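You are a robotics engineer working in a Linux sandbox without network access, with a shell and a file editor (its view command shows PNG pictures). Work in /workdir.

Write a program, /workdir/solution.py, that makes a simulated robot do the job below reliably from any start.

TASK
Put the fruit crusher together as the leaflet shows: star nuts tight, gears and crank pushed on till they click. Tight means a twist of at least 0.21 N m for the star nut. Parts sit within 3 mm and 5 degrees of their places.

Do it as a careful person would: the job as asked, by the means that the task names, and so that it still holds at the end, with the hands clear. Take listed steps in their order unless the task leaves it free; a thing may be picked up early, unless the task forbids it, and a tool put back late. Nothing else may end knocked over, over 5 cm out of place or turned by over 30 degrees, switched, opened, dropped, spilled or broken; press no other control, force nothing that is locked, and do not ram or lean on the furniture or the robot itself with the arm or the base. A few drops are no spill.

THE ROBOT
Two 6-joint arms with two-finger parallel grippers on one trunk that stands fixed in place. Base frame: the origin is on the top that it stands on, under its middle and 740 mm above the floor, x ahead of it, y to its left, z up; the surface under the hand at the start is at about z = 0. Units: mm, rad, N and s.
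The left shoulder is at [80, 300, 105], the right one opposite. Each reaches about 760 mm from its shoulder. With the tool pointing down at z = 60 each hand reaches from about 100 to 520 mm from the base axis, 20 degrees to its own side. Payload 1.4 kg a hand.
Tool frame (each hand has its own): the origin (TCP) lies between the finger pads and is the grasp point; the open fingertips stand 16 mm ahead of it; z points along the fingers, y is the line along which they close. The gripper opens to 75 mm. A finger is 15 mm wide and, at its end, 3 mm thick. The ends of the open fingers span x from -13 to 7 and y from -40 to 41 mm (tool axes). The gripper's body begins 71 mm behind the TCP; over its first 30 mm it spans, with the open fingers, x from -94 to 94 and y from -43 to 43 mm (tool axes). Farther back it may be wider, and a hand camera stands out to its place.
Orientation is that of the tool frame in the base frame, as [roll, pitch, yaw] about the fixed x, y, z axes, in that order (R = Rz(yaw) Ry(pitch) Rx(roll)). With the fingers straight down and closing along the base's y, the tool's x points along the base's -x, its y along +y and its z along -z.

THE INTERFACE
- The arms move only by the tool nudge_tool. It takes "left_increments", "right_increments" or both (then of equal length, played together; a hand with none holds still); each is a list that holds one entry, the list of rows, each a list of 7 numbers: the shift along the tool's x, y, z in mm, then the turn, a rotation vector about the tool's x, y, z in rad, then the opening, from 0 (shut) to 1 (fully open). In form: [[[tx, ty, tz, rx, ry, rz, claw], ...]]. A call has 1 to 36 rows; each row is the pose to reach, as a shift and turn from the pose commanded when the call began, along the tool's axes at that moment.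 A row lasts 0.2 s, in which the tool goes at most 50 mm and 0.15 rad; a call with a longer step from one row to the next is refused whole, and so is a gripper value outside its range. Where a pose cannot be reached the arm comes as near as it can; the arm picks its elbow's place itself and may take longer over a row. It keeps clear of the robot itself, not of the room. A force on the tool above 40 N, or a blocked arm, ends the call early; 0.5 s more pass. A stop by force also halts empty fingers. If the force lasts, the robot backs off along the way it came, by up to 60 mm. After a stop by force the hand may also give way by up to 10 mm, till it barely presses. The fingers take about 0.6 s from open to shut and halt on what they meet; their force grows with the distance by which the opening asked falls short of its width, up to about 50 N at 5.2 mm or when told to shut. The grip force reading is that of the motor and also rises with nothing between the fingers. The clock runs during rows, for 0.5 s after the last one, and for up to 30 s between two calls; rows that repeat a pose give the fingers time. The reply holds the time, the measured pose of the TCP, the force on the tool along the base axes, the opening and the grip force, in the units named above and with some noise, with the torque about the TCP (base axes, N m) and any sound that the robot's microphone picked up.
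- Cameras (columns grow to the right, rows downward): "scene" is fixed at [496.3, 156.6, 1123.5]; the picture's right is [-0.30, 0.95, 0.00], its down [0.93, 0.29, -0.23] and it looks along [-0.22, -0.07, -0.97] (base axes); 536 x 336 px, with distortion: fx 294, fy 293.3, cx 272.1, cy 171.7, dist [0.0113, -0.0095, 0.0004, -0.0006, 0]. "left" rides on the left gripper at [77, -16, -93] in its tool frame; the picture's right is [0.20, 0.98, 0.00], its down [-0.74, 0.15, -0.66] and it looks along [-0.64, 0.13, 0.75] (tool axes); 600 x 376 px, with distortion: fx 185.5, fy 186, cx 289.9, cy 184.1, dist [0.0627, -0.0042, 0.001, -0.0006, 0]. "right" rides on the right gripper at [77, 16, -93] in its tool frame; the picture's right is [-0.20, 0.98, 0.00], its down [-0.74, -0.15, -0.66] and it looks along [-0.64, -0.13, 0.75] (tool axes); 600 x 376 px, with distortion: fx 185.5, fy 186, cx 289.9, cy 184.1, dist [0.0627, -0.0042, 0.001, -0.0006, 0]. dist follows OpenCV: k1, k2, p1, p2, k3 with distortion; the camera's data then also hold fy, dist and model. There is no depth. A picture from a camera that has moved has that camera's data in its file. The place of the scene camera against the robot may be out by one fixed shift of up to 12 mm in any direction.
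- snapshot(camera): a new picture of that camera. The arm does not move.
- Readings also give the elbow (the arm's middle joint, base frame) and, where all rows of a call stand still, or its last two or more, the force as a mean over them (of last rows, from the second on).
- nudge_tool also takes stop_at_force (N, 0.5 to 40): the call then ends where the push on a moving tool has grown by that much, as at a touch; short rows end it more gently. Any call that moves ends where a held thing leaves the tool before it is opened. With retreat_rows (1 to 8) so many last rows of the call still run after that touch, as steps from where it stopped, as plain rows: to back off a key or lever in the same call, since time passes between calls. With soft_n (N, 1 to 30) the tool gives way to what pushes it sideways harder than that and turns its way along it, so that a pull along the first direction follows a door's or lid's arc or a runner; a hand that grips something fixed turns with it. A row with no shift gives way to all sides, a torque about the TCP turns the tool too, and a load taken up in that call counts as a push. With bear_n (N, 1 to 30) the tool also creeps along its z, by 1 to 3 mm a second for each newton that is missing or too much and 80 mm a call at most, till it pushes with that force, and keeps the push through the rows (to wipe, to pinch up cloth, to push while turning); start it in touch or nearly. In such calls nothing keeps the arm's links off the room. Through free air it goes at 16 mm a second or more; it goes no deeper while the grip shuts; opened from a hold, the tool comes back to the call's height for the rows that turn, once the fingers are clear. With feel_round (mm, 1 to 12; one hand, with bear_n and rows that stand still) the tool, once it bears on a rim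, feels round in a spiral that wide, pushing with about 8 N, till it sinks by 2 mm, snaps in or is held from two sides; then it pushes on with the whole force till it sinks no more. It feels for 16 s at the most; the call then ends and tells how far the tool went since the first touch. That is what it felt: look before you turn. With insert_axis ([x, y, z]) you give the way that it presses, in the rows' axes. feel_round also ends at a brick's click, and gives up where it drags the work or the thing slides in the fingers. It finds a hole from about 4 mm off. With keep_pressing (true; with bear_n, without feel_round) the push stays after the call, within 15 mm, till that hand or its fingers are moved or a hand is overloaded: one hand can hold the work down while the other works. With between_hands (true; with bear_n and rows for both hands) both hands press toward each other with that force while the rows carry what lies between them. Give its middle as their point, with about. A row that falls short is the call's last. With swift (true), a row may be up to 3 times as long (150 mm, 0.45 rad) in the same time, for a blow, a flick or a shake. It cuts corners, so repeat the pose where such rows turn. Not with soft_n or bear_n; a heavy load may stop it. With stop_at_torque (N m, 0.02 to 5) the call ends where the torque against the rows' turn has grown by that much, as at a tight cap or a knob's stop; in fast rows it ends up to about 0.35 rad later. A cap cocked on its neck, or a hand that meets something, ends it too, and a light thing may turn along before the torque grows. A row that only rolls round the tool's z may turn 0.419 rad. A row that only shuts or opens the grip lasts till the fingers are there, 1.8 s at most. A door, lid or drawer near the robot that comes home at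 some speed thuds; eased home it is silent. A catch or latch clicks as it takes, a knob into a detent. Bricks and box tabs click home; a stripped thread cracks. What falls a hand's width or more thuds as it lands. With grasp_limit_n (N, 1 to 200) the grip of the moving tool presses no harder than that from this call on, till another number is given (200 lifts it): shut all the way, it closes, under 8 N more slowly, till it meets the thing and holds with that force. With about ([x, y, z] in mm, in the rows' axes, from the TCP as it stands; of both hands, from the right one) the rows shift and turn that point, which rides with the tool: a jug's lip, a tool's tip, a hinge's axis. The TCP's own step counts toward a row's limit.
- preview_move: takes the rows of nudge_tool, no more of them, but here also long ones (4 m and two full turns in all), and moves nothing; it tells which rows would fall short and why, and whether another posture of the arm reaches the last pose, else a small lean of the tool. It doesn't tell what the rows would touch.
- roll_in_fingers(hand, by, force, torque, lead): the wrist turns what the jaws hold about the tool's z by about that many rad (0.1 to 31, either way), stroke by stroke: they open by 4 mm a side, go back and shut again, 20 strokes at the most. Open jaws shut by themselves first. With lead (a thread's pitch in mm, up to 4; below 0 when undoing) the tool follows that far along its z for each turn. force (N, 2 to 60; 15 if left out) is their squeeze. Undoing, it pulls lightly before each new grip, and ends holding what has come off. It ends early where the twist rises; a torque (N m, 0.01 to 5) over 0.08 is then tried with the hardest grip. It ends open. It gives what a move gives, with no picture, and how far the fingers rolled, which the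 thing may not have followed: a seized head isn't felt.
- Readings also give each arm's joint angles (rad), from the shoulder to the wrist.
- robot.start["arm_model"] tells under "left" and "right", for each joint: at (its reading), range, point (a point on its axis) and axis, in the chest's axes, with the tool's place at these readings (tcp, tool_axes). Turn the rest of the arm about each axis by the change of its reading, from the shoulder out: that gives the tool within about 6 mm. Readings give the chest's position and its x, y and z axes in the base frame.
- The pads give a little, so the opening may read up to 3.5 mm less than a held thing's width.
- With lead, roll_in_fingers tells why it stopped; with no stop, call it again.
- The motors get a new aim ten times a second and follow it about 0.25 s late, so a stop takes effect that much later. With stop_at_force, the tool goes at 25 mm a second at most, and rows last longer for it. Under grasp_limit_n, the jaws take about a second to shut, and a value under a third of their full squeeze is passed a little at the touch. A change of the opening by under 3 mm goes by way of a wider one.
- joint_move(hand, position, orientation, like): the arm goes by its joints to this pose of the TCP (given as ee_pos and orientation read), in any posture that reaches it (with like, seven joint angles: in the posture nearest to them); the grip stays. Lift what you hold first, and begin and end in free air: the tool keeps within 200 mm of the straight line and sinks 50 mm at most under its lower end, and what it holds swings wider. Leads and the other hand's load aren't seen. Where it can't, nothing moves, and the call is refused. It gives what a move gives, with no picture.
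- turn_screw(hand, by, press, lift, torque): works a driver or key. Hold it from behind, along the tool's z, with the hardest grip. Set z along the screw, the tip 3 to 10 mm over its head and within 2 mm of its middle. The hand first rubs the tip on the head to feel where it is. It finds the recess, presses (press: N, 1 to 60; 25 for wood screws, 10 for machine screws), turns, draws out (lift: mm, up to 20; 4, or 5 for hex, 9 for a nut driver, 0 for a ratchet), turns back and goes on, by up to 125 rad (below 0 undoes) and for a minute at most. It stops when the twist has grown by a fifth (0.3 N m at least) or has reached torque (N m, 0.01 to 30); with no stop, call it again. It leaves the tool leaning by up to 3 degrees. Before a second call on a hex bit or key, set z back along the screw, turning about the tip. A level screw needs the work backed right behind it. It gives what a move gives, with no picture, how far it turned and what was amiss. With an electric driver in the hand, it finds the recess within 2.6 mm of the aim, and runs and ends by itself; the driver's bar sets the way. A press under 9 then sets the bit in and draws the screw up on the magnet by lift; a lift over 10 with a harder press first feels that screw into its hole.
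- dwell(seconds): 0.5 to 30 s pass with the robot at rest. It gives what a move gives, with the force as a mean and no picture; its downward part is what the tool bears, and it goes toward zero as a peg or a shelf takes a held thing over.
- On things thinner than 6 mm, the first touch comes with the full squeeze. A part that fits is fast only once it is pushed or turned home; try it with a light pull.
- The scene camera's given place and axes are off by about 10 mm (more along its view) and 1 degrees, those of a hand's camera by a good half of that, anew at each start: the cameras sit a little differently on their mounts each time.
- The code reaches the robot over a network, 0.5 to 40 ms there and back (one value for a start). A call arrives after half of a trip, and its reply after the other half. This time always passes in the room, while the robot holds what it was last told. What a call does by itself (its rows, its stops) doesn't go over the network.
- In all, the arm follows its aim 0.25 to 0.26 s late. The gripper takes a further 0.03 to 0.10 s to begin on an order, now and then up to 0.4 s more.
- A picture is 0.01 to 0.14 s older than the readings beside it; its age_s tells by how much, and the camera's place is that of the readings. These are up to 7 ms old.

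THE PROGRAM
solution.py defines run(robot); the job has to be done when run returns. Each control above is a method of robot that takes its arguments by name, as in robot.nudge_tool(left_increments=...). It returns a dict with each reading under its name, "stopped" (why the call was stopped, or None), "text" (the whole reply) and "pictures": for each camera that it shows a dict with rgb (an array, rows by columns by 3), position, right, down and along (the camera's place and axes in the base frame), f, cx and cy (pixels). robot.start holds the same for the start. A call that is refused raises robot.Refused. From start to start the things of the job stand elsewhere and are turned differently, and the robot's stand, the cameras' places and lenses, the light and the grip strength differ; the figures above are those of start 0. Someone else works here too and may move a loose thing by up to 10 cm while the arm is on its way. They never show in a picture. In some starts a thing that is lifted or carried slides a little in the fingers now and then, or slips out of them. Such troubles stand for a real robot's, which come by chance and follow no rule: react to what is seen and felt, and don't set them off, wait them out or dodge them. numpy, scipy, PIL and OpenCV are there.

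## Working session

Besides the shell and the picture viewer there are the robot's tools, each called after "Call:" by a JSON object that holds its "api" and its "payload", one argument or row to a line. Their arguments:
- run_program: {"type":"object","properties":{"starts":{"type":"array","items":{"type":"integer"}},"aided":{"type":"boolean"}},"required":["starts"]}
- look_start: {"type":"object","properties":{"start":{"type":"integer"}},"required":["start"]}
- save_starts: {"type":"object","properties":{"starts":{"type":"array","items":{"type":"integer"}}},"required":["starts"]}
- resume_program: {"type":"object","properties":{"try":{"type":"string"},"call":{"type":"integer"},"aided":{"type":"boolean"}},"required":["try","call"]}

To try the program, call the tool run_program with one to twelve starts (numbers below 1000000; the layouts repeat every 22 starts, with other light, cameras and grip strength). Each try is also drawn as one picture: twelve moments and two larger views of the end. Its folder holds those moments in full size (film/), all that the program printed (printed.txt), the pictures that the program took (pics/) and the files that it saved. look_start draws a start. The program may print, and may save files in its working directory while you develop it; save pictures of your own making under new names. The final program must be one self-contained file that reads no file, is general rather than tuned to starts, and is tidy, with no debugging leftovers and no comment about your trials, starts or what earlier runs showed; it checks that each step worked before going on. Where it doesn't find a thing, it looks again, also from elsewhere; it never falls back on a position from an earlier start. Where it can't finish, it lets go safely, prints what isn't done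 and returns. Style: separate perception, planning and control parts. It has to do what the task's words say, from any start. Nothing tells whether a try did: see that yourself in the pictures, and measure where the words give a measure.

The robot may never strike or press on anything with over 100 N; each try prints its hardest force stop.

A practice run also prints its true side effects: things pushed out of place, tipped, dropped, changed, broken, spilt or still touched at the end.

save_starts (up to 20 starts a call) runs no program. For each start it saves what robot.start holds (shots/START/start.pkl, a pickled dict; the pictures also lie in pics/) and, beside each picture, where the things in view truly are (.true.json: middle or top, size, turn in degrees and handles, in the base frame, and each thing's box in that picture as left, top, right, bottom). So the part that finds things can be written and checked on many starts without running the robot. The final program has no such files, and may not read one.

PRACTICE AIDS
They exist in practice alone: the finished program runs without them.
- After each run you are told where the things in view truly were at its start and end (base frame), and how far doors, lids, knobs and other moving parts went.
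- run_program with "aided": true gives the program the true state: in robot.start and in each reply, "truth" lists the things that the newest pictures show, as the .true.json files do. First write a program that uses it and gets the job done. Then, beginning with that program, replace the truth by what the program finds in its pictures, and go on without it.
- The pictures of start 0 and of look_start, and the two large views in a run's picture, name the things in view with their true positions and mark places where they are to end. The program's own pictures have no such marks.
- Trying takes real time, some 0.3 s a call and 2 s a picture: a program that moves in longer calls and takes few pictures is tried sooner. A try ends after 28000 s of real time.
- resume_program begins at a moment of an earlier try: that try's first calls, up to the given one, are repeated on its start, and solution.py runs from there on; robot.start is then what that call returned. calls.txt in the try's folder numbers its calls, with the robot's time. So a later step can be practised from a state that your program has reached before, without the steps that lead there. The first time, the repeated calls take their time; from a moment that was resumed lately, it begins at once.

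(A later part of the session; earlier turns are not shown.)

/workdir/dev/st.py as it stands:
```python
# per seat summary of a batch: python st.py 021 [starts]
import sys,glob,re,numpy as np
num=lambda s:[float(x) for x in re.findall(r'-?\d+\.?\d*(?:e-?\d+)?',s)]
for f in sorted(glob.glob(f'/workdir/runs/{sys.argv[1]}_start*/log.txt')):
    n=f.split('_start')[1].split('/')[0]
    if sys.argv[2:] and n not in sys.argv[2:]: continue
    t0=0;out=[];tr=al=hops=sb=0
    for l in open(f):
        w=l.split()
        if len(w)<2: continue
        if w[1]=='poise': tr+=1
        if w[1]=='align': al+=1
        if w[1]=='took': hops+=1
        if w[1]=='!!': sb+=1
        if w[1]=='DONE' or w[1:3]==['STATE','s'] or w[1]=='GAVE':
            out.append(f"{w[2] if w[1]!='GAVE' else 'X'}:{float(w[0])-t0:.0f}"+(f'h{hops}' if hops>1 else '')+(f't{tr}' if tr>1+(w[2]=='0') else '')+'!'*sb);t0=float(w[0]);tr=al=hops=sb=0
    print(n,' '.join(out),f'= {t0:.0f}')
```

Call:
{"api": "run_program", "payload": {
  "starts": [0,2,3,5,6,9,11,13,14,16,18,1],
  "aided": true
}}

```text
start 0: the program ran to its end; ended at 1548 s after 737 calls; force stops 0; side effects: none; picture: runs/022_start0/film.png
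truly, at the start (base frame, mm): pulp dish middle [250.0, -140.0, 30.0], turned 90.0 degrees; bearing middle [347.0, -113.0, 29.0], turned -69.0 degrees; bearing middle [429.0, -25.0, 29.0], turned 135.0 degrees; bearing middle [450.0, -72.0, 29.0], turned -53.0 degrees; bearing middle [434.0, 63.0, 29.0], turned 134.0 degrees; long-shafted roller middle [214.0, 209.0, 32.0], turned 0.0 degrees; short-shafted roller middle [299.0, 199.0, 32.0], turned 0.0 degrees; hopper middle [249.0, -334.0, 46.0], turned -36.0 degrees; white gear middle [502.0, 171.0, 19.0], turned -136.0 degrees; black gear middle [336.0, 445.0, 22.0], turned -80.0 degrees; crank middle [459.0, 420.0, 38.0], turned -35.0 degrees; star nut middle [211.0, 461.0, 12.0], turned 122.0 degrees; star nut middle [437.0, 123.0, 24.0], turned 35.0 degrees; crusher board middle [330.0, 20.0, 13.0], turned 90.0 degrees; crusher frame middle [290.0, 10.0, 70.0], turned 90.0 degrees; pink straining cloth middle [399.0, 729.0, 13.0], its own corners [[316.0, 848.0, 1.0], [301.0, 629.0, 2.0], [470.0, 603.0, 2.0], [475.0, 837.0, 1.0]], 37% lying open
truly, at the end (base frame, mm): pulp dish middle [290.0, 9.0, 38.0], turned 89.0 degrees; bearing middle [312.0, 65.0, 99.0], turned -90.0 degrees; bearing middle [268.0, 65.0, 99.0], turned -90.0 degrees; long-shafted roller middle [311.0, 27.0, 95.0], turned 0.0 degrees; short-shafted roller middle [267.0, 18.0, 95.0], turned 0.0 degrees; hopper middle [291.0, 11.0, 151.0], turned 90.0 degrees; white gear middle [311.0, 85.0, 95.0], turned 0.0 degrees; black gear middle [267.0, 85.0, 95.0], turned 0.0 degrees; crank middle [312.0, 131.0, 67.0], turned -1.0 degrees; star nut middle [385.0, 9.0, 131.0], turned 13.0 degrees; star nut middle [195.0, 10.0, 131.0],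 turned 146.0 degrees; pink straining cloth middle [399.0, 729.0, 13.0], its own corners [[316.0, 848.0, 1.0], [301.0, 629.0, 2.0], [470.0, 603.0, 2.0], [475.0, 837.0, 1.0]], 37% lying open
survey 154s pics 22 cpu 80 unknown []
the left hand does not get round the bearing
the bearing does not go on
the bearing lies 4 mm and 20 degrees from where it did
The fruit crusher is put together.
clock 1548 cpu 217 {'calls': 737, 'pics': 143}

start 2: the program ran to its end; ended at 205 s after 93 calls; force stops 0; side effects: none; picture: runs/022_start2/film.png
truly, at the start (base frame, mm): pulp dish middle [250.0, -40.0, 30.0], turned 90.0 degrees; bearing middle [525.0, 55.0, 9.0], turned -83.0 degrees; bearing middle [468.0, -293.0, 29.0], turned 92.0 degrees; bearing middle [469.0, -133.0, 29.0], turned 162.0 degrees; bearing middle [149.0, 2.0, 17.0], turned 162.0 degrees; long-shafted roller middle [214.0, 309.0, 32.0], turned 0.0 degrees; short-shafted roller middle [299.0, 300.0, 32.0], turned 0.0 degrees; hopper middle [264.0, -275.0, 46.0], turned -121.0 degrees; white gear middle [375.0, -48.0, 22.0], turned 53.0 degrees; black gear middle [501.0, 210.0, 20.0], turned -117.0 degrees; crank middle [467.0, 448.0, 43.0], turned 152.0 degrees; star nut middle [357.0, 468.0, 24.0], turned 48.0 degrees; star nut middle [132.0, 511.0, 12.0], turned 166.0 degrees; crusher board middle [330.0, 120.0, 13.0], turned 90.0 degrees; crusher frame middle [290.0, 110.0, 70.0], turned 90.0 degrees
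truly, at the end (base frame, mm): pulp dish middle [294.0, 111.0, 38.0], turned 91.0 degrees; bearing middle [525.0, 55.0, 9.0], turned -83.0 degrees; bearing middle [468.0, -293.0, 29.0], turned 92.0 degrees; bearing middle [469.0, -133.0, 29.0], turned 162.0 degrees; bearing middle [149.0, 2.0, 17.0], turned 162.0 degrees; long-shafted roller middle [214.0, 309.0, 32.0], turned 0.0 degrees; short-shafted roller middle [299.0, 300.0, 32.0], turned 0.0 degrees; hopper middle [264.0, -275.0, 46.0], turned -121.0 degrees; white gear middle [375.0, -48.0, 22.0], turned 53.0 degrees; black gear middle [501.0, 210.0, 20.0], turned -117.0 degrees; crank middle [467.0, 448.0, 43.0], turned 152.0 degrees; star nut middle [357.0, 468.0, 24.0], turned 48.0 degrees; crusher frame middle [290.0, 110.0, 70.0], turned 90.0 degrees; crusher board middle [330.0, 120.0, 13.0], turned 90.0 degrees
survey 128s pics 21 cpu 78 unknown []
the pulp dish does not sit right
no way to take the pulp dish to its seat
no way to take the pulp dish to its seat
no way to take the pulp dish to its seat
GAVE UP 0 pulp dish
Not done: pulp dish, bearing, bearing, bearing, bearing, white roller, black roller, hopper, star nut, star nut, white gear, black gear, crank
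clock 205 cpu 84 {'calls': 93, 'pics': 29}

start 3: the program ran to its end; ended at 382 s after 178 calls; force stops 0; side effects: none; picture: runs/022_start3/film.png
truly, at the start (base frame, mm): pulp dish middle [250.0, -90.0, 30.0], turned 90.0 degrees; bearing middle [478.0, -103.0, 29.0], turned -9.0 degrees; bearing middle [481.0, -314.0, 29.0], turned -135.0 degrees; bearing middle [147.0, -28.0, 9.0], turned -105.0 degrees; bearing middle [471.0, 183.0, 29.0], turned 90.0 degrees; long-shafted roller middle [214.0, 259.0, 32.0], turned 0.0 degrees; short-shafted roller middle [299.0, 250.0, 32.0], turned 0.0 degrees; hopper middle [304.0, -298.0, 46.0], turned 174.0 degrees; white gear middle [460.0, 84.0, 22.0], turned -61.0 degrees; black gear middle [399.0, 320.0, 22.0], turned 33.0 degrees; crank middle [407.0, 172.0, 38.0], turned -18.0 degrees; star nut middle [371.0, 451.0, 24.0], turned -32.0 degrees; star nut middle [216.0, 576.0, 12.0], turned 108.0 degrees; crusher board middle [330.0, 70.0, 13.0], turned 90.0 degrees; crusher frame middle [290.0, 60.0, 70.0], turned 90.0 degrees
truly, at the end (base frame, mm): pulp dish middle [292.0, 60.0, 38.0], turned 91.0 degrees; bearing middle [312.0, 4.0, 99.0], turned -89.0 degrees; bearing middle [268.0, 116.0, 99.0], turned -90.0 degrees; bearing middle [147.0, -28.0, 9.0], turned -105.0 degrees; bearing middle [312.0, 116.0, 99.0], turned 90.0 degrees; long-shafted roller middle [214.0, 259.0, 32.0], turned 0.0 degrees; short-shafted roller middle [299.0, 249.0, 32.0], turned 0.0 degrees; hopper middle [304.0, -298.0, 46.0], turned 174.0 degrees; white gear middle [460.0, 84.0, 22.0], turned -61.0 degrees; black gear middle [399.0, 320.0, 22.0], turned 33.0 degrees; crank middle [407.0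, 172.0, 38.0], turned -18.0 degrees; star nut middle [371.0, 451.0, 24.0], turned -32.0 degrees; star nut middle [216.0, 576.0, 12.0], turned 108.0 degrees; crusher frame middle [290.0, 60.0, 70.0], turned 90.0 degrees; crusher board middle [330.0, 70.0, 13.0], turned 90.0 degrees
survey 145s pics 22 cpu 93 unknown []
no way to take the bearing to its seat
no way to take the bearing to its seat
no way to take the bearing to its seat
no way to take the bearing to its seat
GAVE UP 4 bearing
Not done: bearing, white roller, black roller, hopper, star nut, star nut, white gear, black gear, crank
clock 382 cpu 140 {'calls': 178, 'pics': 51}

start 5: the program ran to its end; ended at 1341 s after 613 calls; force stops 0; side effects: none; picture: runs/022_start5/film.png
truly, at the start (base frame, mm): pulp dish middle [250.0, -140.0, 30.0], turned 90.0 degrees; bearing middle [458.0, -20.0, 29.0], turned -25.0 degrees; bearing middle [491.0, -373.0, 29.0], turned -24.0 degrees; bearing middle [483.0, -163.0, 29.0], turned -105.0 degrees; bearing middle [410.0, -163.0, 29.0], turned -175.0 degrees; long-shafted roller middle [214.0, 209.0, 32.0], turned 0.0 degrees; short-shafted roller middle [299.0, 199.0, 32.0], turned 0.0 degrees; hopper middle [301.0, -384.0, 46.0], turned -11.0 degrees; white gear middle [502.0, 149.0, 20.0], turned -66.0 degrees; black gear middle [515.0, 317.0, 16.0], turned 102.0 degrees; crank middle [364.0, 204.0, 38.0], turned 73.0 degrees; star nut middle [474.0, 259.0, 24.0], turned 80.0 degrees; star nut middle [228.0, 422.0, 24.0], turned 73.0 degrees; crusher board middle [330.0, 20.0, 13.0], turned 90.0 degrees; crusher frame middle [290.0, 10.0, 70.0], turned 90.0 degrees; pink straining cloth middle [399.0, 729.0, 13.0], its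 own corners [[316.0, 848.0, 1.0], [301.0, 629.0, 2.0], [470.0, 603.0, 2.0], [475.0, 837.0, 1.0]], 37% lying open
truly, at the end (base frame, mm): pulp dish middle [290.0, 7.0, 38.0], turned 91.0 degrees; bearing middle [268.0, 65.0, 99.0], turned -90.0 degrees; bearing middle [312.0, 65.0, 99.0], turned -90.0 degrees; long-shafted roller middle [311.0, 27.0, 95.0], turned 0.0 degrees; short-shafted roller middle [267.0, 18.0, 95.0], turned 0.0 degrees; hopper middle [291.0, 10.0, 151.0], turned 90.0 degrees; white gear middle [312.0, 85.0, 95.0], turned 0.0 degrees; black gear middle [268.0, 85.0, 95.0], turned 180.0 degrees; crank middle [312.0, 131.0, 67.0], turned -179.0 degrees; star nut middle [195.0, 10.0, 131.0], turned 73.0 degrees; star nut middle [385.0, 10.0, 131.0], turned 5.0 degrees; pink straining cloth middle [399.0, 729.0, 13.0], its own corners [[316.0, 848.0, 1.0], [301.0, 629.0, 2.0], [470.0, 603.0, 2.0], [475.0, 837.0, 1.0]], 37% lying open
survey 146s pics 22 cpu 77 unknown []
the bearing lies 9 mm and 14 degrees from where it did
the white roller is not where it was
the white roller does not sit right
The fruit crusher is put together.
clock 1341 cpu 215 {'calls': 613, 'pics': 154}

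start 6: the program ran to its end; ended at 1242 s after 622 calls; force stops 0; side effects: none; picture: runs/022_start6/film.png
truly, at the start (base frame, mm): pulp dish middle [250.0, -40.0, 30.0], turned 90.0 degrees; bearing middle [460.0, -165.0, 29.0], turned -142.0 degrees; bearing middle [349.0, 4.0, 29.0], turned 62.0 degrees; bearing middle [524.0, -46.0, 9.0], turned 134.0 degrees; bearing middle [468.0, -243.0, 29.0], turned 32.0 degrees; long-shafted roller middle [214.0, 309.0, 32.0], turned 0.0 degrees; short-shafted roller middle [299.0, 300.0, 32.0], turned 0.0 degrees; hopper middle [309.0, -216.0, 46.0], turned 2.0 degrees; white gear middle [376.0, 310.0, 22.0], turned 115.0 degrees; crank middle [446.0, 304.0, 38.0], turned -83.0 degrees; star nut middle [466.0, 522.0, 24.0], turned -78.0 degrees; star nut middle [353.0, 572.0, 15.0], turned 21.0 degrees; crusher board middle [330.0, 120.0, 13.0], turned 90.0 degrees; crusher frame middle [290.0, 110.0, 70.0], turned 90.0 degrees
truly, at the end (base frame, mm): pulp dish middle [289.0, 112.0, 38.0], turned 91.0 degrees; bearing middle [268.0, 166.0, 99.0], turned -90.0 degrees; bearing middle [312.0, 166.0, 99.0], turned 90.0 degrees; long-shafted roller middle [312.0, 128.0, 95.0], turned -1.0 degrees; short-shafted roller middle [267.0, 118.0, 95.0], turned 180.0 degrees; hopper middle [289.0, 111.0, 151.0], turned 90.0 degrees; white gear middle [312.0, 186.0, 95.0], turned 180.0 degrees; black gear middle [267.0, 186.0, 95.0], turned 180.0 degrees; crank middle [315.0, 232.0, 67.0], turned -1.0 degrees; star nut middle [195.0, 110.0, 131.0], turned -35.0 degrees; star nut middle [385.0, 110.0, 131.0], turned -169.0 degrees; crusher frame middle [290.0, 110.0, 70.0], turned 90.0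 degrees; crusher board middle [330.0, 120.0, 13.0], turned 90.0 degrees
survey 93s pics 18 cpu 58 unknown []
the left hand does not get in line with the bearing
The fruit crusher is put together.
clock 1242 cpu 162 {'calls': 622, 'pics': 136}

start 9: the program ran to its end; ended at 1246 s after 602 calls; force stops 0; side effects: none; picture: runs/022_start9/film.png
truly, at the start (base frame, mm): pulp dish middle [250.0, -90.0, 30.0], turned 90.0 degrees; bearing middle [374.0, -104.0, 29.0], turned 164.0 degrees; bearing middle [461.0, 123.0, 29.0], turned 17.0 degrees; bearing middle [513.0, 100.0, 17.0], turned -23.0 degrees; bearing middle [461.0, -36.0, 29.0], turned -10.0 degrees; long-shafted roller middle [214.0, 259.0, 32.0], turned 0.0 degrees; short-shafted roller middle [299.0, 250.0, 32.0], turned 0.0 degrees; hopper middle [409.0, -343.0, 46.0], turned 53.0 degrees; white gear middle [488.0, 332.0, 22.0], turned -49.0 degrees; black gear middle [515.0, 215.0, 16.0], turned 91.0 degrees; crank middle [383.0, 204.0, 38.0], turned 140.0 degrees; star nut middle [300.0, 365.0, 24.0], turned 106.0 degrees; star nut middle [223.0, 463.0, 24.0], turned -178.0 degrees; crusher board middle [330.0, 70.0, 13.0], turned 90.0 degrees; crusher frame middle [290.0, 60.0, 70.0], turned 90.0 degrees
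truly, at the end (base frame, mm): bearing middle [312.0, 116.0, 99.0], turned 90.0 degrees; bearing middle [268.0, 116.0, 99.0], turned 90.0 degrees; long-shafted roller middle [311.0, 78.0, 95.0], turned 0.0 degrees; short-shafted roller middle [267.0, 68.0, 95.0], turned 180.0 degrees; hopper middle [290.0, 60.0, 151.0], turned 90.0 degrees; white gear middle [311.0, 136.0, 95.0], turned 0.0 degrees; black gear middle [267.0, 136.0, 95.0], turned 180.0 degrees; crank middle [304.0, 182.0, 68.0], turned 180.0 degrees; star nut middle [385.0, 60.0, 131.0], turned 71.0 degrees; star nut middle [195.0, 60.0, 131.0], turned -32.0 degrees; crusher frame middle [290.0, 60.0, 70.0], turned 90.0 degrees; crusher board middle [330.0, 70.0, 13.0], turned 90.0 degrees
survey 209s pics 30 cpu 91 unknown []
the bearing lies 5 mm and 2 degrees from where it did
the white roller is not where it was
the white roller is not where it was
The fruit crusher is put together.
clock 1246 cpu 197 {'calls': 602, 'pics': 149}

start 11: the program ran to its end; ended at 1465 s after 696 calls; force stops 0; side effects: none; picture: runs/022_start11/film.png
truly, at the start (base frame, mm): pulp dish middle [250.0, -40.0, 30.0], turned 90.0 degrees; bearing middle [413.0, -198.0, 29.0], turned 90.0 degrees; bearing middle [528.0, 32.0, 13.0], turned 86.0 degrees; bearing middle [346.0, -25.0, 29.0], turned -139.0 degrees; bearing middle [463.0, -251.0, 29.0], turned 32.0 degrees; long-shafted roller middle [214.0, 309.0, 32.0], turned 0.0 degrees; short-shafted roller middle [299.0, 300.0, 32.0], turned 0.0 degrees; hopper middle [294.0, -256.0, 46.0], turned -179.0 degrees; white gear middle [501.0, 232.0, 20.0], turned 155.0 degrees; black gear middle [138.0, 462.0, 10.0], turned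 69.0 degrees; crank middle [419.0, 392.0, 38.0], turned -178.0 degrees; star nut middle [512.0, 355.0, 12.0], turned 157.0 degrees; star nut middle [200.0, 549.0, 24.0], turned -157.0 degrees; crusher board middle [330.0, 120.0, 13.0], turned 90.0 degrees; crusher frame middle [290.0, 110.0, 70.0], turned 90.0 degrees
truly, at the end (base frame, mm): pulp dish middle [291.0, 110.0, 38.0], turned 91.0 degrees; bearing middle [268.0, 166.0, 99.0], turned 90.0 degrees; bearing middle [312.0, 166.0, 99.0], turned -90.0 degrees; long-shafted roller middle [312.0, 128.0, 95.0], turned 0.0 degrees; short-shafted roller middle [267.0, 118.0, 95.0], turned 0.0 degrees; hopper middle [291.0, 110.0, 151.0], turned -91.0 degrees; white gear middle [312.0, 186.0, 95.0], turned 180.0 degrees; black gear middle [267.0, 186.0, 95.0], turned -180.0 degrees; crank middle [316.0, 232.0, 67.0], turned -1.0 degrees; star nut middle [385.0, 110.0, 131.0], turned 129.0 degrees; star nut middle [195.0, 110.0, 131.0], turned 61.0 degrees; crusher frame middle [290.0, 110.0, 70.0], turned 90.0 degrees; crusher board middle [330.0, 120.0, 13.0], turned 90.0 degrees
survey 206s pics 34 cpu 94 unknown []
the black gear is not where it was
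the black gear is not where it was
The fruit crusher is put together.
clock 1465 cpu 246 {'calls': 696, 'pics': 194}

start 13: the program ran to its end; ended at 1235 s after 585 calls; force stops 0; side effects: none; picture: runs/022_start13/film.png
truly, at the start (base frame, mm): pulp dish middle [250.0, -40.0, 30.0], turned 90.0 degrees; bearing middle [325.0, -284.0, 29.0], turned 112.0 degrees; bearing middle [429.0, -53.0, 29.0], turned 167.0 degrees; bearing middle [367.0, -87.0, 29.0], turned 150.0 degrees; bearing middle [437.0, 37.0, 29.0], turned -105.0 degrees; long-shafted roller middle [214.0, 309.0, 32.0], turned 0.0 degrees; short-shafted roller middle [299.0, 300.0, 32.0], turned 0.0 degrees; hopper middle [280.0, -190.0, 46.0], turned 90.0 degrees; white gear middle [489.0, 108.0, 22.0], turned -39.0 degrees; black gear middle [403.0, 270.0, 22.0], turned -129.0 degrees; crank middle [318.0, 506.0, 38.0], turned -41.0 degrees; star nut middle [480.0, 213.0, 24.0], turned -137.0 degrees; star nut middle [166.0, 440.0, 24.0], turned 21.0 degrees; crusher board middle [330.0, 120.0, 13.0], turned 90.0 degrees; crusher frame middle [290.0, 110.0, 70.0], turned 90.0 degrees
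truly, at the end (base frame, mm): pulp dish middle [291.0, 110.0, 38.0], turned 91.0 degrees; bearing middle [312.0, 53.0, 99.0], turned 90.0 degrees; bearing middle [312.0, 165.0, 99.0], turned -90.0 degrees; bearing middle [268.0, 165.0, 99.0], turned -90.0 degrees; bearing middle [268.0, 53.0, 99.0], turned 90.0 degrees; long-shafted roller middle [312.0, 127.0, 95.0], turned 0.0 degrees; short-shafted roller middle [268.0, 118.0, 95.0], turned 0.0 degrees; hopper middle [291.0, 111.0, 151.0], turned 90.0 degrees; white gear middle [312.0, 185.0, 95.0], turned -180.0 degrees; black gear middle [268.0, 185.0, 95.0], turned 0.0 degrees; crank middle [317.0, 231.0, 67.0], turned 0.0 degrees; star nut middle [385.0, 110.0, 131.0], turned -105.0 degrees; star nut middle [195.0, 110.0, 131.0], turned -154.0 degrees; crusher frame middle [290.0, 110.0, 70.0], turned 90.0 degrees; crusher board middle [330.0, 120.0, 13.0], turned 90.0 degrees
survey 124s pics 19 cpu 70 unknown []
the left hand does not get round the bearing
the left hand does not get round the bearing
the white roller is not where it was
the white roller is not where it was
The fruit crusher is put together.
clock 1235 cpu 197 {'calls': 585, 'pics': 145}

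start 14: the program ran to its end; ended at 1262 s after 606 calls; force stops 0; side effects: none; picture: runs/022_start14/film.png
truly, at the start (base frame, mm): pulp dish middle [250.0, -40.0, 30.0], turned 90.0 degrees; bearing middle [511.0, -18.0, 17.0], turned 92.0 degrees; bearing middle [382.0, -27.0, 29.0], turned 52.0 degrees; bearing middle [142.0, 7.0, 9.0], turned -130.0 degrees; bearing middle [488.0, -277.0, 29.0], turned -54.0 degrees; long-shafted roller middle [214.0, 309.0, 32.0], turned 0.0 degrees; short-shafted roller middle [299.0, 300.0, 32.0], turned 0.0 degrees; hopper middle [348.0, -281.0, 46.0], turned -172.0 degrees; white gear middle [369.0, 435.0, 22.0], turned 1.0 degrees; black gear middle [484.0, 157.0, 22.0], turned -24.0 degrees; crank middle [121.0, 478.0, 11.0], turned -112.0 degrees; star nut middle [360.0, 315.0, 24.0], turned -129.0 degrees; star nut middle [438.0, 392.0, 24.0], turned -104.0 degrees; crusher board middle [330.0, 120.0, 13.0], turned 90.0 degrees; crusher frame middle [290.0, 110.0, 70.0], turned 90.0 degrees
truly, at the end (base frame, mm): bearing middle [267.0, 165.0, 99.0], turned 91.0 degrees; bearing middle [311.0, 165.0, 99.0], turned 90.0 degrees; long-shafted roller middle [311.0, 127.0, 95.0], turned 0.0 degrees; short-shafted roller middle [268.0, 117.0, 95.0], turned 1.0 degrees; hopper middle [291.0, 110.0, 151.0], turned -90.0 degrees; white gear middle [312.0, 185.0, 95.0], turned 0.0 degrees; black gear middle [267.0, 185.0, 95.0], turned -179.0 degrees; crank middle [311.0, 231.0, 67.0], turned 180.0 degrees; star nut middle [195.0, 109.0, 131.0], turned -39.0 degrees; star nut middle [385.0, 109.0, 131.0], turned -111.0 degrees; crusher frame middle [290.0, 109.0, 70.0], turned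 90.0 degrees; crusher board middle [330.0, 120.0, 13.0], turned 90.0 degrees
survey 149s pics 24 cpu 67 unknown []
the crank has left the fingers
the crank lies 2 mm and 9 degrees from where it did
The fruit crusher is put together.
clock 1262 cpu 160 {'calls': 606, 'pics': 137}

start 16: the program ran to its end; ended at 368 s after 180 calls; force stops 0; side effects: none; picture: runs/022_start16/film.png
truly, at the start (base frame, mm): pulp dish middle [290.0, -220.0, 30.0], turned 150.0 degrees; bearing middle [519.0, -207.0, 17.0], turned -61.0 degrees; bearing middle [442.0, -107.0, 29.0], turned 45.0 degrees; bearing middle [519.0, -77.0, 9.0], turned -61.0 degrees; bearing middle [479.0, -375.0, 29.0], turned -120.0 degrees; long-shafted roller middle [214.0, 159.0, 32.0], turned 0.0 degrees; short-shafted roller middle [299.0, 150.0, 32.0], turned 0.0 degrees; hopper middle [328.0, -435.0, 46.0], turned -82.0 degrees; white gear middle [359.0, 359.0, 22.0], turned 159.0 degrees; black gear middle [509.0, 233.0, 17.0], turned 37.0 degrees; crank middle [290.0, 321.0, 38.0], turned 73.0 degrees; star nut middle [477.0, 59.0, 24.0], turned 44.0 degrees; star nut middle [375.0, 208.0, 24.0], turned 135.0 degrees; crusher frame middle [290.0, -40.0, 70.0], turned 90.0 degrees; crusher board middle [330.0, -30.0, 13.0], turned 90.0 degrees; pink straining cloth middle [399.0, 679.0, 13.0], its own corners [[316.0, 798.0, 1.0], [301.0, 579.0, 2.0], [470.0, 553.0, 2.0], [475.0, 787.0, 1.0]], 37% lying open
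truly, at the end (base frame, mm): pulp dish middle [288.0, -40.0, 38.0], turned -91.0 degrees; bearing middle [268.0, 16.0, 99.0], turned -90.0 degrees; bearing middle [312.0, -96.0, 99.0], turned 90.0 degrees; bearing middle [519.0, -77.0, 9.0], turned -61.0 degrees; bearing middle [312.0, 16.0, 99.0], turned -90.0 degrees; long-shafted roller middle [214.0, 159.0, 32.0], turned 0.0 degrees; short-shafted roller middle [299.0, 150.0, 32.0], turned 0.0 degrees; hopper middle [328.0, -435.0, 46.0], turned -82.0 degrees; white gear middle [359.0, 359.0, 22.0], turned 159.0 degrees; black gear middle [509.0, 233.0, 17.0], turned 37.0 degrees; crank middle [290.0, 321.0, 38.0], turned 73.0 degrees; star nut middle [477.0, 59.0, 24.0], turned 44.0 degrees; star nut middle [375.0, 208.0, 24.0], turned 135.0 degrees; pink straining cloth middle [399.0, 679.0, 13.0], its own corners [[316.0, 798.0, 1.0], [301.0, 579.0, 2.0], [470.0, 553.0, 2.0], [475.0, 787.0, 1.0]], 37% lying open; crusher frame middle [290.0, -40.0, 70.0], turned 90.0 degrees
survey 121s pics 19 cpu 65 unknown []
no way to take the bearing to its seat
no way to take the bearing to its seat
no way to take the bearing to its seat
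no way to take the bearing to its seat
GAVE UP 4 bearing
Not done: bearing, white roller, black roller, hopper, star nut, star nut, white gear, black gear, crank
clock 368 cpu 121 {'calls': 180, 'pics': 52}

start 18: the program ran to its end; ended at 1210 s after 587 calls; force stops 0; side effects: none; picture: runs/022_start18/film.png
truly, at the start (base frame, mm): pulp dish middle [250.0, -40.0, 30.0], turned 90.0 degrees; bearing middle [520.0, -111.0, 17.0], turned 96.0 degrees; bearing middle [513.0, -57.0, 17.0], turned -102.0 degrees; bearing middle [479.0, -138.0, 29.0], turned 36.0 degrees; bearing middle [418.0, -151.0, 29.0], turned -137.0 degrees; long-shafted roller middle [214.0, 309.0, 32.0], turned 0.0 degrees; short-shafted roller middle [299.0, 300.0, 32.0], turned 0.0 degrees; hopper middle [262.0, -238.0, 46.0], turned -45.0 degrees; white gear middle [445.0, 196.0, 22.0], turned -168.0 degrees; black gear middle [462.0, 51.0, 22.0], turned -23.0 degrees; crank middle [479.0, 357.0, 38.0], turned 110.0 degrees; star nut middle [507.0, 514.0, 14.0], turned 24.0 degrees; star nut middle [98.0, 441.0, 12.0], turned 49.0 degrees; crusher board middle [330.0, 120.0, 13.0], turned 90.0 degrees; crusher frame middle [290.0, 110.0, 70.0], turned 90.0 degrees
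truly, at the end (base frame, mm): bearing middle [268.0, 165.0, 99.0], turned -90.0 degrees; bearing middle [312.0, 165.0, 99.0], turned -91.0 degrees; long-shafted roller middle [312.0, 127.0, 95.0], turned -1.0 degrees; short-shafted roller middle [269.0, 117.0, 95.0], turned 0.0 degrees; hopper middle [291.0, 109.0, 151.0], turned -91.0 degrees; white gear middle [312.0, 185.0, 95.0], turned -1.0 degrees; black gear middle [269.0, 184.0, 95.0], turned 0.0 degrees; crank middle [313.0, 231.0, 67.0], turned -177.0 degrees; star nut middle [195.0, 109.0, 131.0], turned -1.0 degrees; star nut middle [385.0, 109.0, 131.0], turned -106.0 degrees; crusher frame middle [290.0, 109.0, 70.0], turned 90.0 degrees; crusher board middle [330.0, 120.0, 13.0], turned 90.0 degrees
survey 144s pics 22 cpu 75 unknown []
The fruit crusher is put together.
clock 1210 cpu 171 {'calls': 587, 'pics': 133}

start 1: the program ran to its end; ended at 1346 s after 654 calls; force stops 0; side effects: none; picture: runs/022_start1/film.png
truly, at the start (base frame, mm): pulp dish middle [197.0, -200.0, 30.0], turned -99.0 degrees; bearing middle [455.0, -139.0, 29.0], turned 126.0 degrees; bearing middle [433.0, 27.0, 29.0], turned 26.0 degrees; bearing middle [454.0, -329.0, 29.0], turned -45.0 degrees; bearing middle [522.0, 86.0, 17.0], turned -1.0 degrees; long-shafted roller middle [214.0, 159.0, 32.0], turned 0.0 degrees; short-shafted roller middle [299.0, 150.0, 32.0], turned 0.0 degrees; hopper middle [283.0, -410.0, 46.0], turned -110.0 degrees; white gear middle [158.0, 203.0, 19.0], turned 96.0 degrees; black gear middle [503.0, 144.0, 19.0], turned -157.0 degrees; crank middle [367.0, 318.0, 38.0], turned -56.0 degrees; star nut middle [211.0, 369.0, 24.0], turned 5.0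 degrees; star nut middle [271.0, 302.0, 24.0], turned -122.0 degrees; crusher frame middle [290.0, -40.0, 70.0], turned 90.0 degrees; crusher board middle [330.0, -30.0, 13.0], turned 90.0 degrees; pink straining cloth middle [399.0, 679.0, 13.0], its own corners [[316.0, 798.0, 1.0], [301.0, 579.0, 2.0], [470.0, 553.0, 2.0], [475.0, 787.0, 1.0]], 37% lying open
truly, at the end (base frame, mm): bearing middle [312.0, 15.0, 99.0], turned 89.0 degrees; bearing middle [268.0, 16.0, 99.0], turned -91.0 degrees; long-shafted roller middle [312.0, -22.0, 95.0], turned 179.0 degrees; short-shafted roller middle [268.0, -32.0, 95.0], turned -1.0 degrees; hopper middle [291.0, -40.0, 151.0], turned -91.0 degrees; white gear middle [313.0, 36.0, 95.0], turned -1.0 degrees; black gear middle [269.0, 36.0, 95.0], turned -1.0 degrees; crank middle [314.0, 82.0, 67.0], turned -2.0 degrees; star nut middle [385.0, -41.0, 131.0], turned 138.0 degrees; star nut middle [195.0, -40.0, 131.0], turned -108.0 degrees; pink straining cloth middle [399.0, 679.0, 13.0], its own corners [[316.0, 798.0, 1.0], [301.0, 579.0, 2.0], [470.0, 553.0, 2.0], [475.0, 787.0, 1.0]], 37% lying open; crusher frame middle [290.0, -40.0, 70.0], turned 90.0 degrees
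survey 174s pics 27 cpu 79 unknown []
the fingers closed to 27 mm on the star nut
the fingers closed to 27 mm on the star nut
the fingers closed to 27 mm on the star nut
the black gear left a gap of 31 mm between the fingers
The fruit crusher is put together.
clock 1346 cpu 172 {'calls': 654, 'pics': 142}
```

```bash
cd /workdir/dev; export OMP_NUM_THREADS=1 OPENBLAS_NUM_THREADS=1; python st.py 022 2>&1 | cut -c1-260 | head -150
```

```text
0 s:154 0:52 1:56 2:55 3:390h3t14!!! 4:49 5:46 6:45 7:50 8:202t2 9:270h2 10:59t2 11:56 12:53 = 1537
1 s:174 0:49 1:43 2:44 3:58 4:42 5:45 6:57t2 7:43 8:187 9:343t2!!! 10:72t2 11:106h2! 12:67t2 = 1331
11 s:206 0:51 1:86h2 2:89h2 3:48 4:88h2 5:43 6:37 7:39 8:247h3 9:171 10:41 11:232!! 12:74h2 = 1453
13 s:124 0:57 1:66 2:56 3:86h2 4:128h2t3!! 5:112!! 6:62 7:41 8:176 9:170 10:46 11:47 12:51 = 1222
14 s:149 0:70 1:60 2:53 3:46 4:76h2 5:42 6:38 7:52t2 8:202 9:221 10:38 11:93t4 12:112h2!! = 1250
16 s:121 0:43 1:45 2:45 3:77h2 X:25!!!! = 357
18 s:144 0:51 1:50 2:51 3:41 4:44 5:44 6:70t4 7:41 8:207h2 9:266h3 10:44 11:94t4 12:52t2 = 1198
2 s:128 X:65t2!!!! = 194
3 s:145 0:58 1:51 2:52 3:42 X:25!!!! = 373
5 s:146 0:45 1:84 2:66! 3:48 4:46 5:134h2t2!! 6:52 7:55 8:179 9:236 10:50 11:65 12:126h3 = 1330
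6 s:93 0:134t8 1:56 2:72! 3:50 4:105h3 5:42 6:81t5 7:44 8:185 9:223h3 10:40 11:49 12:54 = 1229
9 s:209 0:43 1:50 2:60 3:40 4:47! 5:120!! 6:49 7:46 8:178 9:220 10:44 11:50 12:80h2 = 1234
```

```bash
cd /workdir; cat src/l_plans.py
```

```text
# ======================================================================
# Planning II: which hand takes a part, how, and where it is put down on the way
# ======================================================================

BACK_OFF, LIFT, HOVER = 35.0, 30.0, 5.0
PICK_PLAYS, DROP_PLAYS = (8.0, 4.0), (3.5, 2.0)
HOP_COST = 3.0
FIRST_TURN, STROKE_PLAY = 35 * DEG, 4.0


class Station:
    """Equivalent poses in which a part is taken or left, and what each grip of each hand costs there.

    The costs start as cheap guesses; the full check is made only for those that a plan relies on.
    """

    def __init__(self, spaces, grips, poses, extra=0.0, way_out=LIFT * Z, plays=DROP_PLAYS):
        self.spaces, self.grips, self.poses, self.way_out, self.choices = spaces, grips, poses, way_out, plays
        self.tools = poses[:, None] @ np.array([grip.tool for grip in grips])
        self.costs = np.array([self.guess(space) for space in spaces]) + np.reshape(extra, (-1, 1))
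        self.plays = {}

    def guess(self, space):
        hand = space.hand
        costs = np.maximum(awkwardness(hand, hand.motors_for(self.tools)),
                           awkwardness(hand, hand.motors_for(moved(self.tools, self.way_out))))
        tools = self.tools[np.isfinite(costs)]
        lowest = space.height(apply(tools, np.vstack([HAND_HULL, hand.camera_shape.corners[8::2]]))).min(-1)
        costs[np.isfinite(costs)] += np.where(lowest > -3, 0.5 * (1 + tools[:, 2, 2]), np.inf)
        return costs

    def carried(self, variant, grip):
        """Tool poses that are passed with the part in the hand."""
        return np.array([moved(self.tools[variant, grip], self.way_out * k) for k in (0.3, 0.6, 1)])

    def check(self, arm, variant, grip):
        space, tool, width = self.spaces[arm], self.tools[variant, grip], self.grips[grip].width
        hand, leeway = space.hand, self.grips[grip].leeway + space.leeway
        backing = hand.motors_for(np.array([moved(tool @ shift(z=-back), up * Z)
                                            for back, up in ((0, 0), (12, 0), (BACK_OFF, 0), (BACK_OFF, 25))]))
        carrying = hand.motors_for(self.carried(variant, grip))
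        best = np.inf, 0.0
        if hand.room(np.vstack([backing[:3], carrying])).min() > 0.03 and hand.room(backing[3]) > -0.1:
            for extra, play in enumerate(self.choices):
                if extra < best[0]:
                    beside, above = map(np.min, space.clearance(backing, min(width + 2 * play, FULL_GAP), fine=True))
                    if above + leeway > 1.0:
                        best = min(best, (extra + crowding(beside + leeway) + 1.5 * max(1 - above / 6, 0) ** 2, play))
        if best[0] < np.inf:
            best = best[0] + crowding(space.clearance(carrying, width, fine=True)[0].min() + leeway) / 2, best[1]
        self.costs[arm, variant, grip] += best[0]
        self.plays[arm, variant, grip] = best[1]


class StudStation(Station):
    """A nut has to be turned onto its stud before it is let go."""

    def carried(self, variant, grip):
        turning = self.poses[variant] @ rot_z(FIRST_TURN * np.array([0.5, 1])) @ self.grips[grip].tool
        return np.vstack([super().carried(variant, grip), moved(turning, 0.6 * self.way_out), moved(turning, self.way_out)])


def crowding(clearance):
    return 4 * max(1 - clearance / 8, 0) ** 2 if clearance > 0.3 else np.inf


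def wrist_levers(hand, tools, points, direction):
    """With what lever a force along the direction at each point bends the wrist of a hand at each tool pose."""
    links = hand.links_at(np.nan_to_num(hand.motors_for(tools)))
    return np.linalg.norm([(np.cross(points - link[..., :3, 3], direction) * link[..., :3, axis]).sum(-1)
                           for link, axis in zip(links[3:], (1, 0, 2))], axis=0)


@dataclass
class Hop:
    """One carry: the hand takes the part at source with the grip and leaves it at target."""
    hand: Hand
    grip: Grip
    source: np.ndarray
    target: np.ndarray
    way_out: np.ndarray
    pick_play: float
    drop_play: float
    final: bool
    cost: float


def cheapest_chain(first, rests, last, most_hops):
    """The cheapest carries from first to last by way of rests, as (cost, [(from, to, arm, grip)])."""
    grip_costs = np.array([grip.cost for grip in first.grips]) + HOP_COST
    takes, leaves = [first] + [take for _, take in rests], [leave for leave, _ in rests] + [last]
    taking = np.array([(s.costs.min(1) + grip_costs).ravel() for s in takes])
    leaving = np.array([s.costs.min(1).ravel() for s in leaves])
    reached, history, best = np.r_[0, np.full(len(rests), np.inf)], [], (np.inf, [])
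    for _ in range(most_hops):
        holding = reached[:, None] + taking
        arriving = holding.min(0) + leaving
        history.append((holding.argmin(0), arriving.argmin(1)))
        if arriving[-1].min() < best[0]:
            chain, to = [], len(rests)
            for sources, holds in reversed(history):
                chain.insert(0, (takes[sources[holds[to]]], leaves[to], *divmod(holds[to], len(first.grips))))
                to = sources[holds[to]] - 1
            best = arriving[-1].min(), chain
        reached = np.r_[np.inf, arriving[:-1].min(1)]
    return best


def checked_chain(first, rests, last, most_hops):
    """The first carry of the cheapest chain that stands the full check, or None."""
    for _ in range(1500):
        cost, chain = cheapest_chain(first, rests, last, most_hops)
        if not chain:
            return None
        uses = [(station, arm, station.costs[arm, :, grip].argmin(), grip)
                for source, target, arm, grip in chain for station in (source, target)]
        doubtful = [use for use in uses if use[1:] not in use[0].plays]
        if not doubtful:
            (source, arm, start, grip), (target, _, end, _) = uses[:2]
            return Hop(source.spaces[arm].hand, first.grips[grip], source.poses[start], target.poses[end], source.way_out,
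                       source.plays[arm, start, grip], target.plays[arm, end, grip], target is last, cost)
        doubtful[0][0].check(*doubtful[0][1:])
    return None


class Planner:
    """A grip is the less liked the more often it has been tried on a part."""

    def __init__(self, world):
        self.world, self.tried = world, []

    def spaces(self, part, leeway=0.0):
        return [Space(self.world, hand, ignore=[part], other_arm=False, leeway=leeway) for hand in self.world.hands]

    def seat_station(self, spaces, grips, seat):
        kind, frame = seat.kind, self.world.frame.pose
        outward = frame[:3, :3] @ seat.outward
        poses, extra = frame @ seat.local @ kind.symmetries, 0.0
        if kind is DISH:
            leans = np.array([6, 8, 11])
            poses = np.array([turned(p, -lean * DEG * p[:3, 1], apply(p, (kind.shape.low[0] + 3, 0, 0)))
                              for p in poses for lean in leans])
            extra = np.tile(leans / 5, 2)
        elif kind in (WHITE_ROLLER, BLACK_ROLLER):
            drops = np.array([0, 5, 9])
            poses, extra = np.vstack([moved(poses, drop * Z) for drop in drops]), np.repeat(drops / 4, len(poses))
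        elif kind in (NUT, CRANK):
            poses = poses[0] @ rot_z(np.arange(24) * PI / 12)
            extra = (1 + poses[:, 2, 0]) * (kind is CRANK)
        station = (StudStation if kind is NUT else Station)(spaces, grips, poses, extra, outward * (seat.travel + HOVER))
        station.costs[..., [not grip.mounts for grip in grips]] = np.inf
        if seat.clicks:
            station.costs += [wrist_levers(space.hand, station.tools, poses[0, :3, 3], outward) / 30 for space in spaces]
        return station

    def free_spots(self, space, part):
        """Places on the board with room around them: near the part, and near some within easy reach."""
        board, reach = self.world.board, part.shape.radius
        half = board.shape.high[:2] - max(0.8 * reach, 35)
        spots = apply(board.pose, grid(np.linspace(-half[0], half[0], 14), np.linspace(-half[1], half[1], 38), 15))
        room = space.distances(spots, 150.0) - reach
        wishes = [part.middle[:2], (430, 0), (400, 220), (400, -220), (260, 380), (260, -380)]
        picks = {np.argmin(np.linalg.norm(spots[:, :2] - wish, axis=1) + 6 * np.maximum(55 - room, 0)) for wish in wishes}
        return [spots[k, :2] for k in sorted(picks) if room[k] > 12]

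    def rest_stations(self, spaces, grips, part, rests):
        """Pairs of stations, for leaving the part on the board in one of the rests and for taking it up again."""
        kind, pairs = part.kind, []
        for spot, rest in itertools.product(self.free_spots(spaces[0], part), rests):
            leans, costs = kind.leans(rest)
            extra = np.repeat(costs, kind.symmetry) + norm(spot - part.middle[:2]) / 600
            for yaw in np.arange(0, 2 * PI / (kind.symmetry if rest[2, 2] > 0.9 else 1) - 0.01, PI / 6):
                poses = np.array([kind.standing(rot_z(yaw) @ lean, *spot, BOARD_TOP) for lean in leans])
                pairs.append((Station(spaces, grips, (poses[:, None] @ kind.symmetries).reshape(-1, 4, 4), extra),
                              Station(spaces, grips, poses[0] @ kind.symmetries, 0.2, plays=PICK_PLAYS)))
        return pairs

    def pick_station(self, spaces, part, way_out):
        """The fingers may come to a small part at a slant to its sides, since it rights itself between them."""
        kind, lying = part.kind, part.pose @ part.kind.symmetries
        slants = [(placed, side, share * kind.teeter) for placed in lying for side in placed[:3, :2].T
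                  for share in (0.5, -0.5, 1, -1) if kind.teeter and abs(side[2]) < 0.5]
        poses = [turned(placed, angle * unit(np.cross(Z, side)), part.middle) for placed, side, angle in slants]
        station = Station(spaces, kind.grips, np.array([*lying, *poses]), 0.0, way_out, PICK_PLAYS)
        for variant, (_, side, angle) in enumerate(slants, len(lying)):
            closes_on_side = np.abs(station.tools[variant, :, :3, 1] @ side) > 0.9
            station.costs[:, variant] += np.where(closes_on_side, 10 * abs(angle), np.inf)
        for hop in (hop for tried, hop in self.tried if tried is part):
            station.costs[self.world.hands.index(hop.hand), :, kind.grips.index(hop.grip)] += 1.5
        return station

    def holding_station(self, spaces, part):
        """In a hand, the grip that the part is held with is the only one to begin with."""
        hand, kind = self.world.holder(part), part.kind
        actual = Grip(inverse(part.local), hand.grip.width, 1.0, hand.grip.mounts, leeway=1.5)
        station, use = Station(spaces, kind.grips + [actual], part.pose[None]), (self.world.hands.index(hand), 0, len(kind.grips))
        station.costs[:] = np.inf
        station.costs[use] = station.plays[use] = 0.0
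        return station

    def first_hop(self, spaces, part, seat):
        """A part is put down on the way only if that is much the easier, and as it lies only if that is needed too."""
        way_out = self.world.frame.pose[:3, :3] @ seat.outward * (seat.travel + HOVER) if part.parent else LIFT * Z
        first = self.holding_station(spaces, part) if self.world.holder(part) else self.pick_station(spaces, part, way_out)
        last, kind, rests = self.seat_station(spaces, first.grips, seat), part.kind, []
        hop, lying = checked_chain(first, [], last, 1), kind.nearest_rest(part.pose)[0]
        for rest, fair_cost in ((0, 3 * HOP_COST), (1 if lying == 3 else lying, 5 * HOP_COST)):
            if (not hop or hop.cost > fair_cost) and (rest or not rests):
                rests += self.rest_stations(spaces, first.grips, part, kind.rests[rest:rest + 1])
                hop = checked_chain(first, rests, last, 5) or hop
        return hop

    def next_hop(self, part, seat):
        """The first carry on the part's way to its seat; if there is no other way, the hand may graze things."""
        for leeway in (0.0, 2.0):
            hop = self.first_hop(self.spaces(part, leeway), part, seat)
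            if hop:
                return hop
        raise Setback(f"no way to take the {part.kind.name} to its seat")

    def way_to_put_down(self, part):
        """A carry that leaves a held part on the board."""
        spaces = self.spaces(part)
        first = self.holding_station(spaces, part)
        for leave, _ in self.rest_stations(spaces, first.grips, part, part.kind.rests):
            hop = checked_chain(first, [], leave, 1)
            if hop:
                return hop
        raise Setback(f"no place to put the {part.kind.name} down")


@dataclass
class Stroke:
    """A hand's turn of a nut: from this pose of the tool in the seat's axes, clockwise by the angle."""
    hand: Hand
    tool: np.ndarray
    angle: float
    worth: float


def first_turn(world, hand, end, travel):
    """The longest turn with which the hand can bring the nut that it holds to this pose on the top of its stud."""
    angles, space = np.arange(FIRST_TURN, 110 * DEG, 5 * DEG), Space(world, hand, other_arm=False)
    tools, fits = end @ rot_z(angles) @ inverse(hand.held.local), np.ones(len(angles), bool)
    for out in (travel - 2, travel + 20):
        motors = hand.motors_for(moved(tools, out * Z))
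        fits &= hand.room(motors) > 0.06
        if fits.any():
            fits[fits] = space.clearance(motors[fits], hand.gap, fine=True)[0] > 3.5
    return angles[max(np.argmin(np.r_[fits, False]) - 1, 0)]


def best_stroke(world, seat):
    """The longest turn that a hand can give the nut all the way down its stud."""
    yaws, strokes = -np.arange(72) * 5 * DEG, []
    for hand, depth, lean in itertools.product(world.hands, (9, 12), range(0, 36, 5)):
        space, fits = Space(world, hand, ignore=[seat.part], other_arm=False), np.ones(len(yaws), bool)
        tools = rot_z(yaws) @ shift(z=NUT_TOP - depth / 2) @ rot_y(PI - lean * DEG) @ shift(1, 0, depth / 2 - 16)
        for out in (0, seat.travel):
            motors = hand.motors_for(world.frame.pose @ seat.local @ moved(tools, out * Z))
            fits &= hand.room(motors) > 0.04
            if fits.any():
                fits[fits] = space.clearance(motors[fits], NUT_WIDTH + 2 * STROKE_PLAY, fine=True)[0] > 2
        for first in np.flatnonzero(fits):
            angle = (np.argmin(np.r_[np.roll(fits, -first)[:25], False]) - 1) * 5 * DEG
            strokes.append(Stroke(hand, tools[first], angle, angle * (1 + depth / 30 - lean / 100)))
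    best = max(strokes, key=lambda stroke: stroke.worth, default=None)
    if not best or best.angle < 10 * DEG:
        raise Setback("no room to turn the star nut")
    return best


def framing(x, y):
    """How far inside a hand's picture, and how far beside its shut fingers, the ray x, y, 1 lies."""
    return np.min([1.35 - np.abs(x), 0.9 - np.abs(y), 0.7 * (np.abs(x) - y - 0.1)], axis=0)


def viewpoints(hand, points, distances, count=12000):
    """Joint angles, chosen by chance, at which the hand's camera has one of the points beside its fingers.

    Returns them with the camera's poses and what it costs to go there, the cheapest first.
    """
    rng = np.random.default_rng(2)
    points = points[rng.integers(len(points), size=count)]
    postures = rng.uniform([-0.5, 0, 0, 0.9, 0.4, -2], [0.5, 0, 0, 3.5, 2.75, 2], (count, 6))
    postures[:, 0] -= hand.side * np.arctan2(*(points - arm_foot(hand.side))[:, 1::-1].T)
    cameras = hand.tool_at(postures) @ hand.camera.local
    rays = rng.uniform([-0.75, -0.9, 1], [0.75, 0.9, 1], (10 * count, 3))
    rays = unit(rays[framing(*rays.T[:2]) > 0.22][:count])
    cameras[:, :3, 3] = points - np.einsum("nij,nj->ni", cameras[:, :3, :3], rays) * rng.uniform(*distances, (count, 1))
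    motors = hand.motors_for(cameras @ inverse(hand.camera.local))
    costs = np.nan_to_num(awkwardness(hand, motors) + sweep(hand.motors, motors) / 500, nan=np.inf, posinf=np.inf)
    order = np.argsort(costs)[:np.isfinite(costs).sum()]
    return motors[order], cameras[order], costs[order]


def in_the_open(bodies, point, eyes):
    """Which of the eyes have none of the bodies between themselves and the point."""
    sees = np.ones(len(eyes), bool)
    for shape, placed in bodies:
        back = inverse(placed)
        margin = min(3.0, shape.outside_by(apply(back, point[None]))[0] - 0.5)
        sees[sees] = ~shape.hides(apply(back, point), apply(back, eyes[sees]), margin)
    return sees


def cheapest_free(space, motors, costs):
    """The number of the cheapest posture that is well clear of everything, or None."""
    order = np.argsort(costs)[:min(np.isfinite(costs).sum(), 600)]
    for first in range(0, len(order), 30):
        some = order[first:first + 30]
        some = some[space.free(motors[some], space.hand.gap if space.hand.held else SHUT, space.hand.held) > 22]
        if len(some):
            return some[0]
    return None


def view_for(space, thing, point, distances, taste):
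    """Joint angles from which the hand's camera sees a point of a thing, or None.

    taste gives a cost for directions from the point to the camera.
    """
    motors, cameras, costs = viewpoints(space.hand, point[None], distances)
    rays = cameras[:, :3, 3] - point
    costs += np.linalg.norm(rays, axis=1) / 60 + taste(unit(rays))
    costs[(rays[:, 2] < 0) | ~in_the_open(space.world.bodies(but=thing) + space.other_arm, point, point + rays)] = np.inf
    best = cheapest_free(space, motors, costs)
    return None if best is None else motors[best]


def view_quality(cameras, point, blinds=()):
    """How well a camera at each of these poses shows a point that lies low, from 0 to 1."""
    rays = cameras[:, :3, 3] - point
    x, y, z = -np.einsum("nji,nj->in", cameras[:, :3, :3], rays)
    x, y, distance = x / np.maximum(z, 1), y / np.maximum(z, 1), np.linalg.norm(rays, axis=1)
    quality = np.prod(np.clip([5 * framing(x, y), 4 * rays[:, 2] / distance - 1.9, (420 - distance) / 260], 0, 1), axis=0)
    quality[quality > 0] *= in_the_open(blinds, point, cameras[quality > 0, :3, 3])
    return quality


def most_telling_view(world, points, wishes, earlier):
    """The hand and its joint angles that show most of what the earlier camera poses have not; or None."""
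    options = []
    for hand in world.hands:
        motors, cameras, costs = (values[:1500] for values in viewpoints(hand, points, (150, 300)))
        cameras, gains = np.vstack([cameras, *(camera[None] for camera in earlier)]), 0.0
        for point, wish in zip(points, wishes):
            blinds = [(shape, placed) for shape, placed in world.bodies() if norm(placed[:3, 3] - point) < 2.5 * shape.radius]
            new, old = np.split(view_quality(cameras, point, blinds), [len(motors)])
            new_rays, old_rays = np.split(unit(cameras[:, :3, 3] - point), [len(motors)])
            sameness = 0.6 + 0.4 * np.exp(12 * (new_rays @ old_rays[old > 0].T - 1))
            gains += wish * new * np.prod(1 - np.minimum(1.6 * old[old > 0], 0.95) * sameness, axis=1)
        costs = (costs + sweep(world.other(hand).motors, PARKED) / 150) / 6 - np.log(gains + 1e-9)
        best = cheapest_free(Space(world, hand, other_arm=False, floor=world.unseen_height), motors, costs)
        options += [] if best is None else [(costs[best], hand, motors[best])]
    return min(options, key=lambda option: option[0])[1:] if options else None
```

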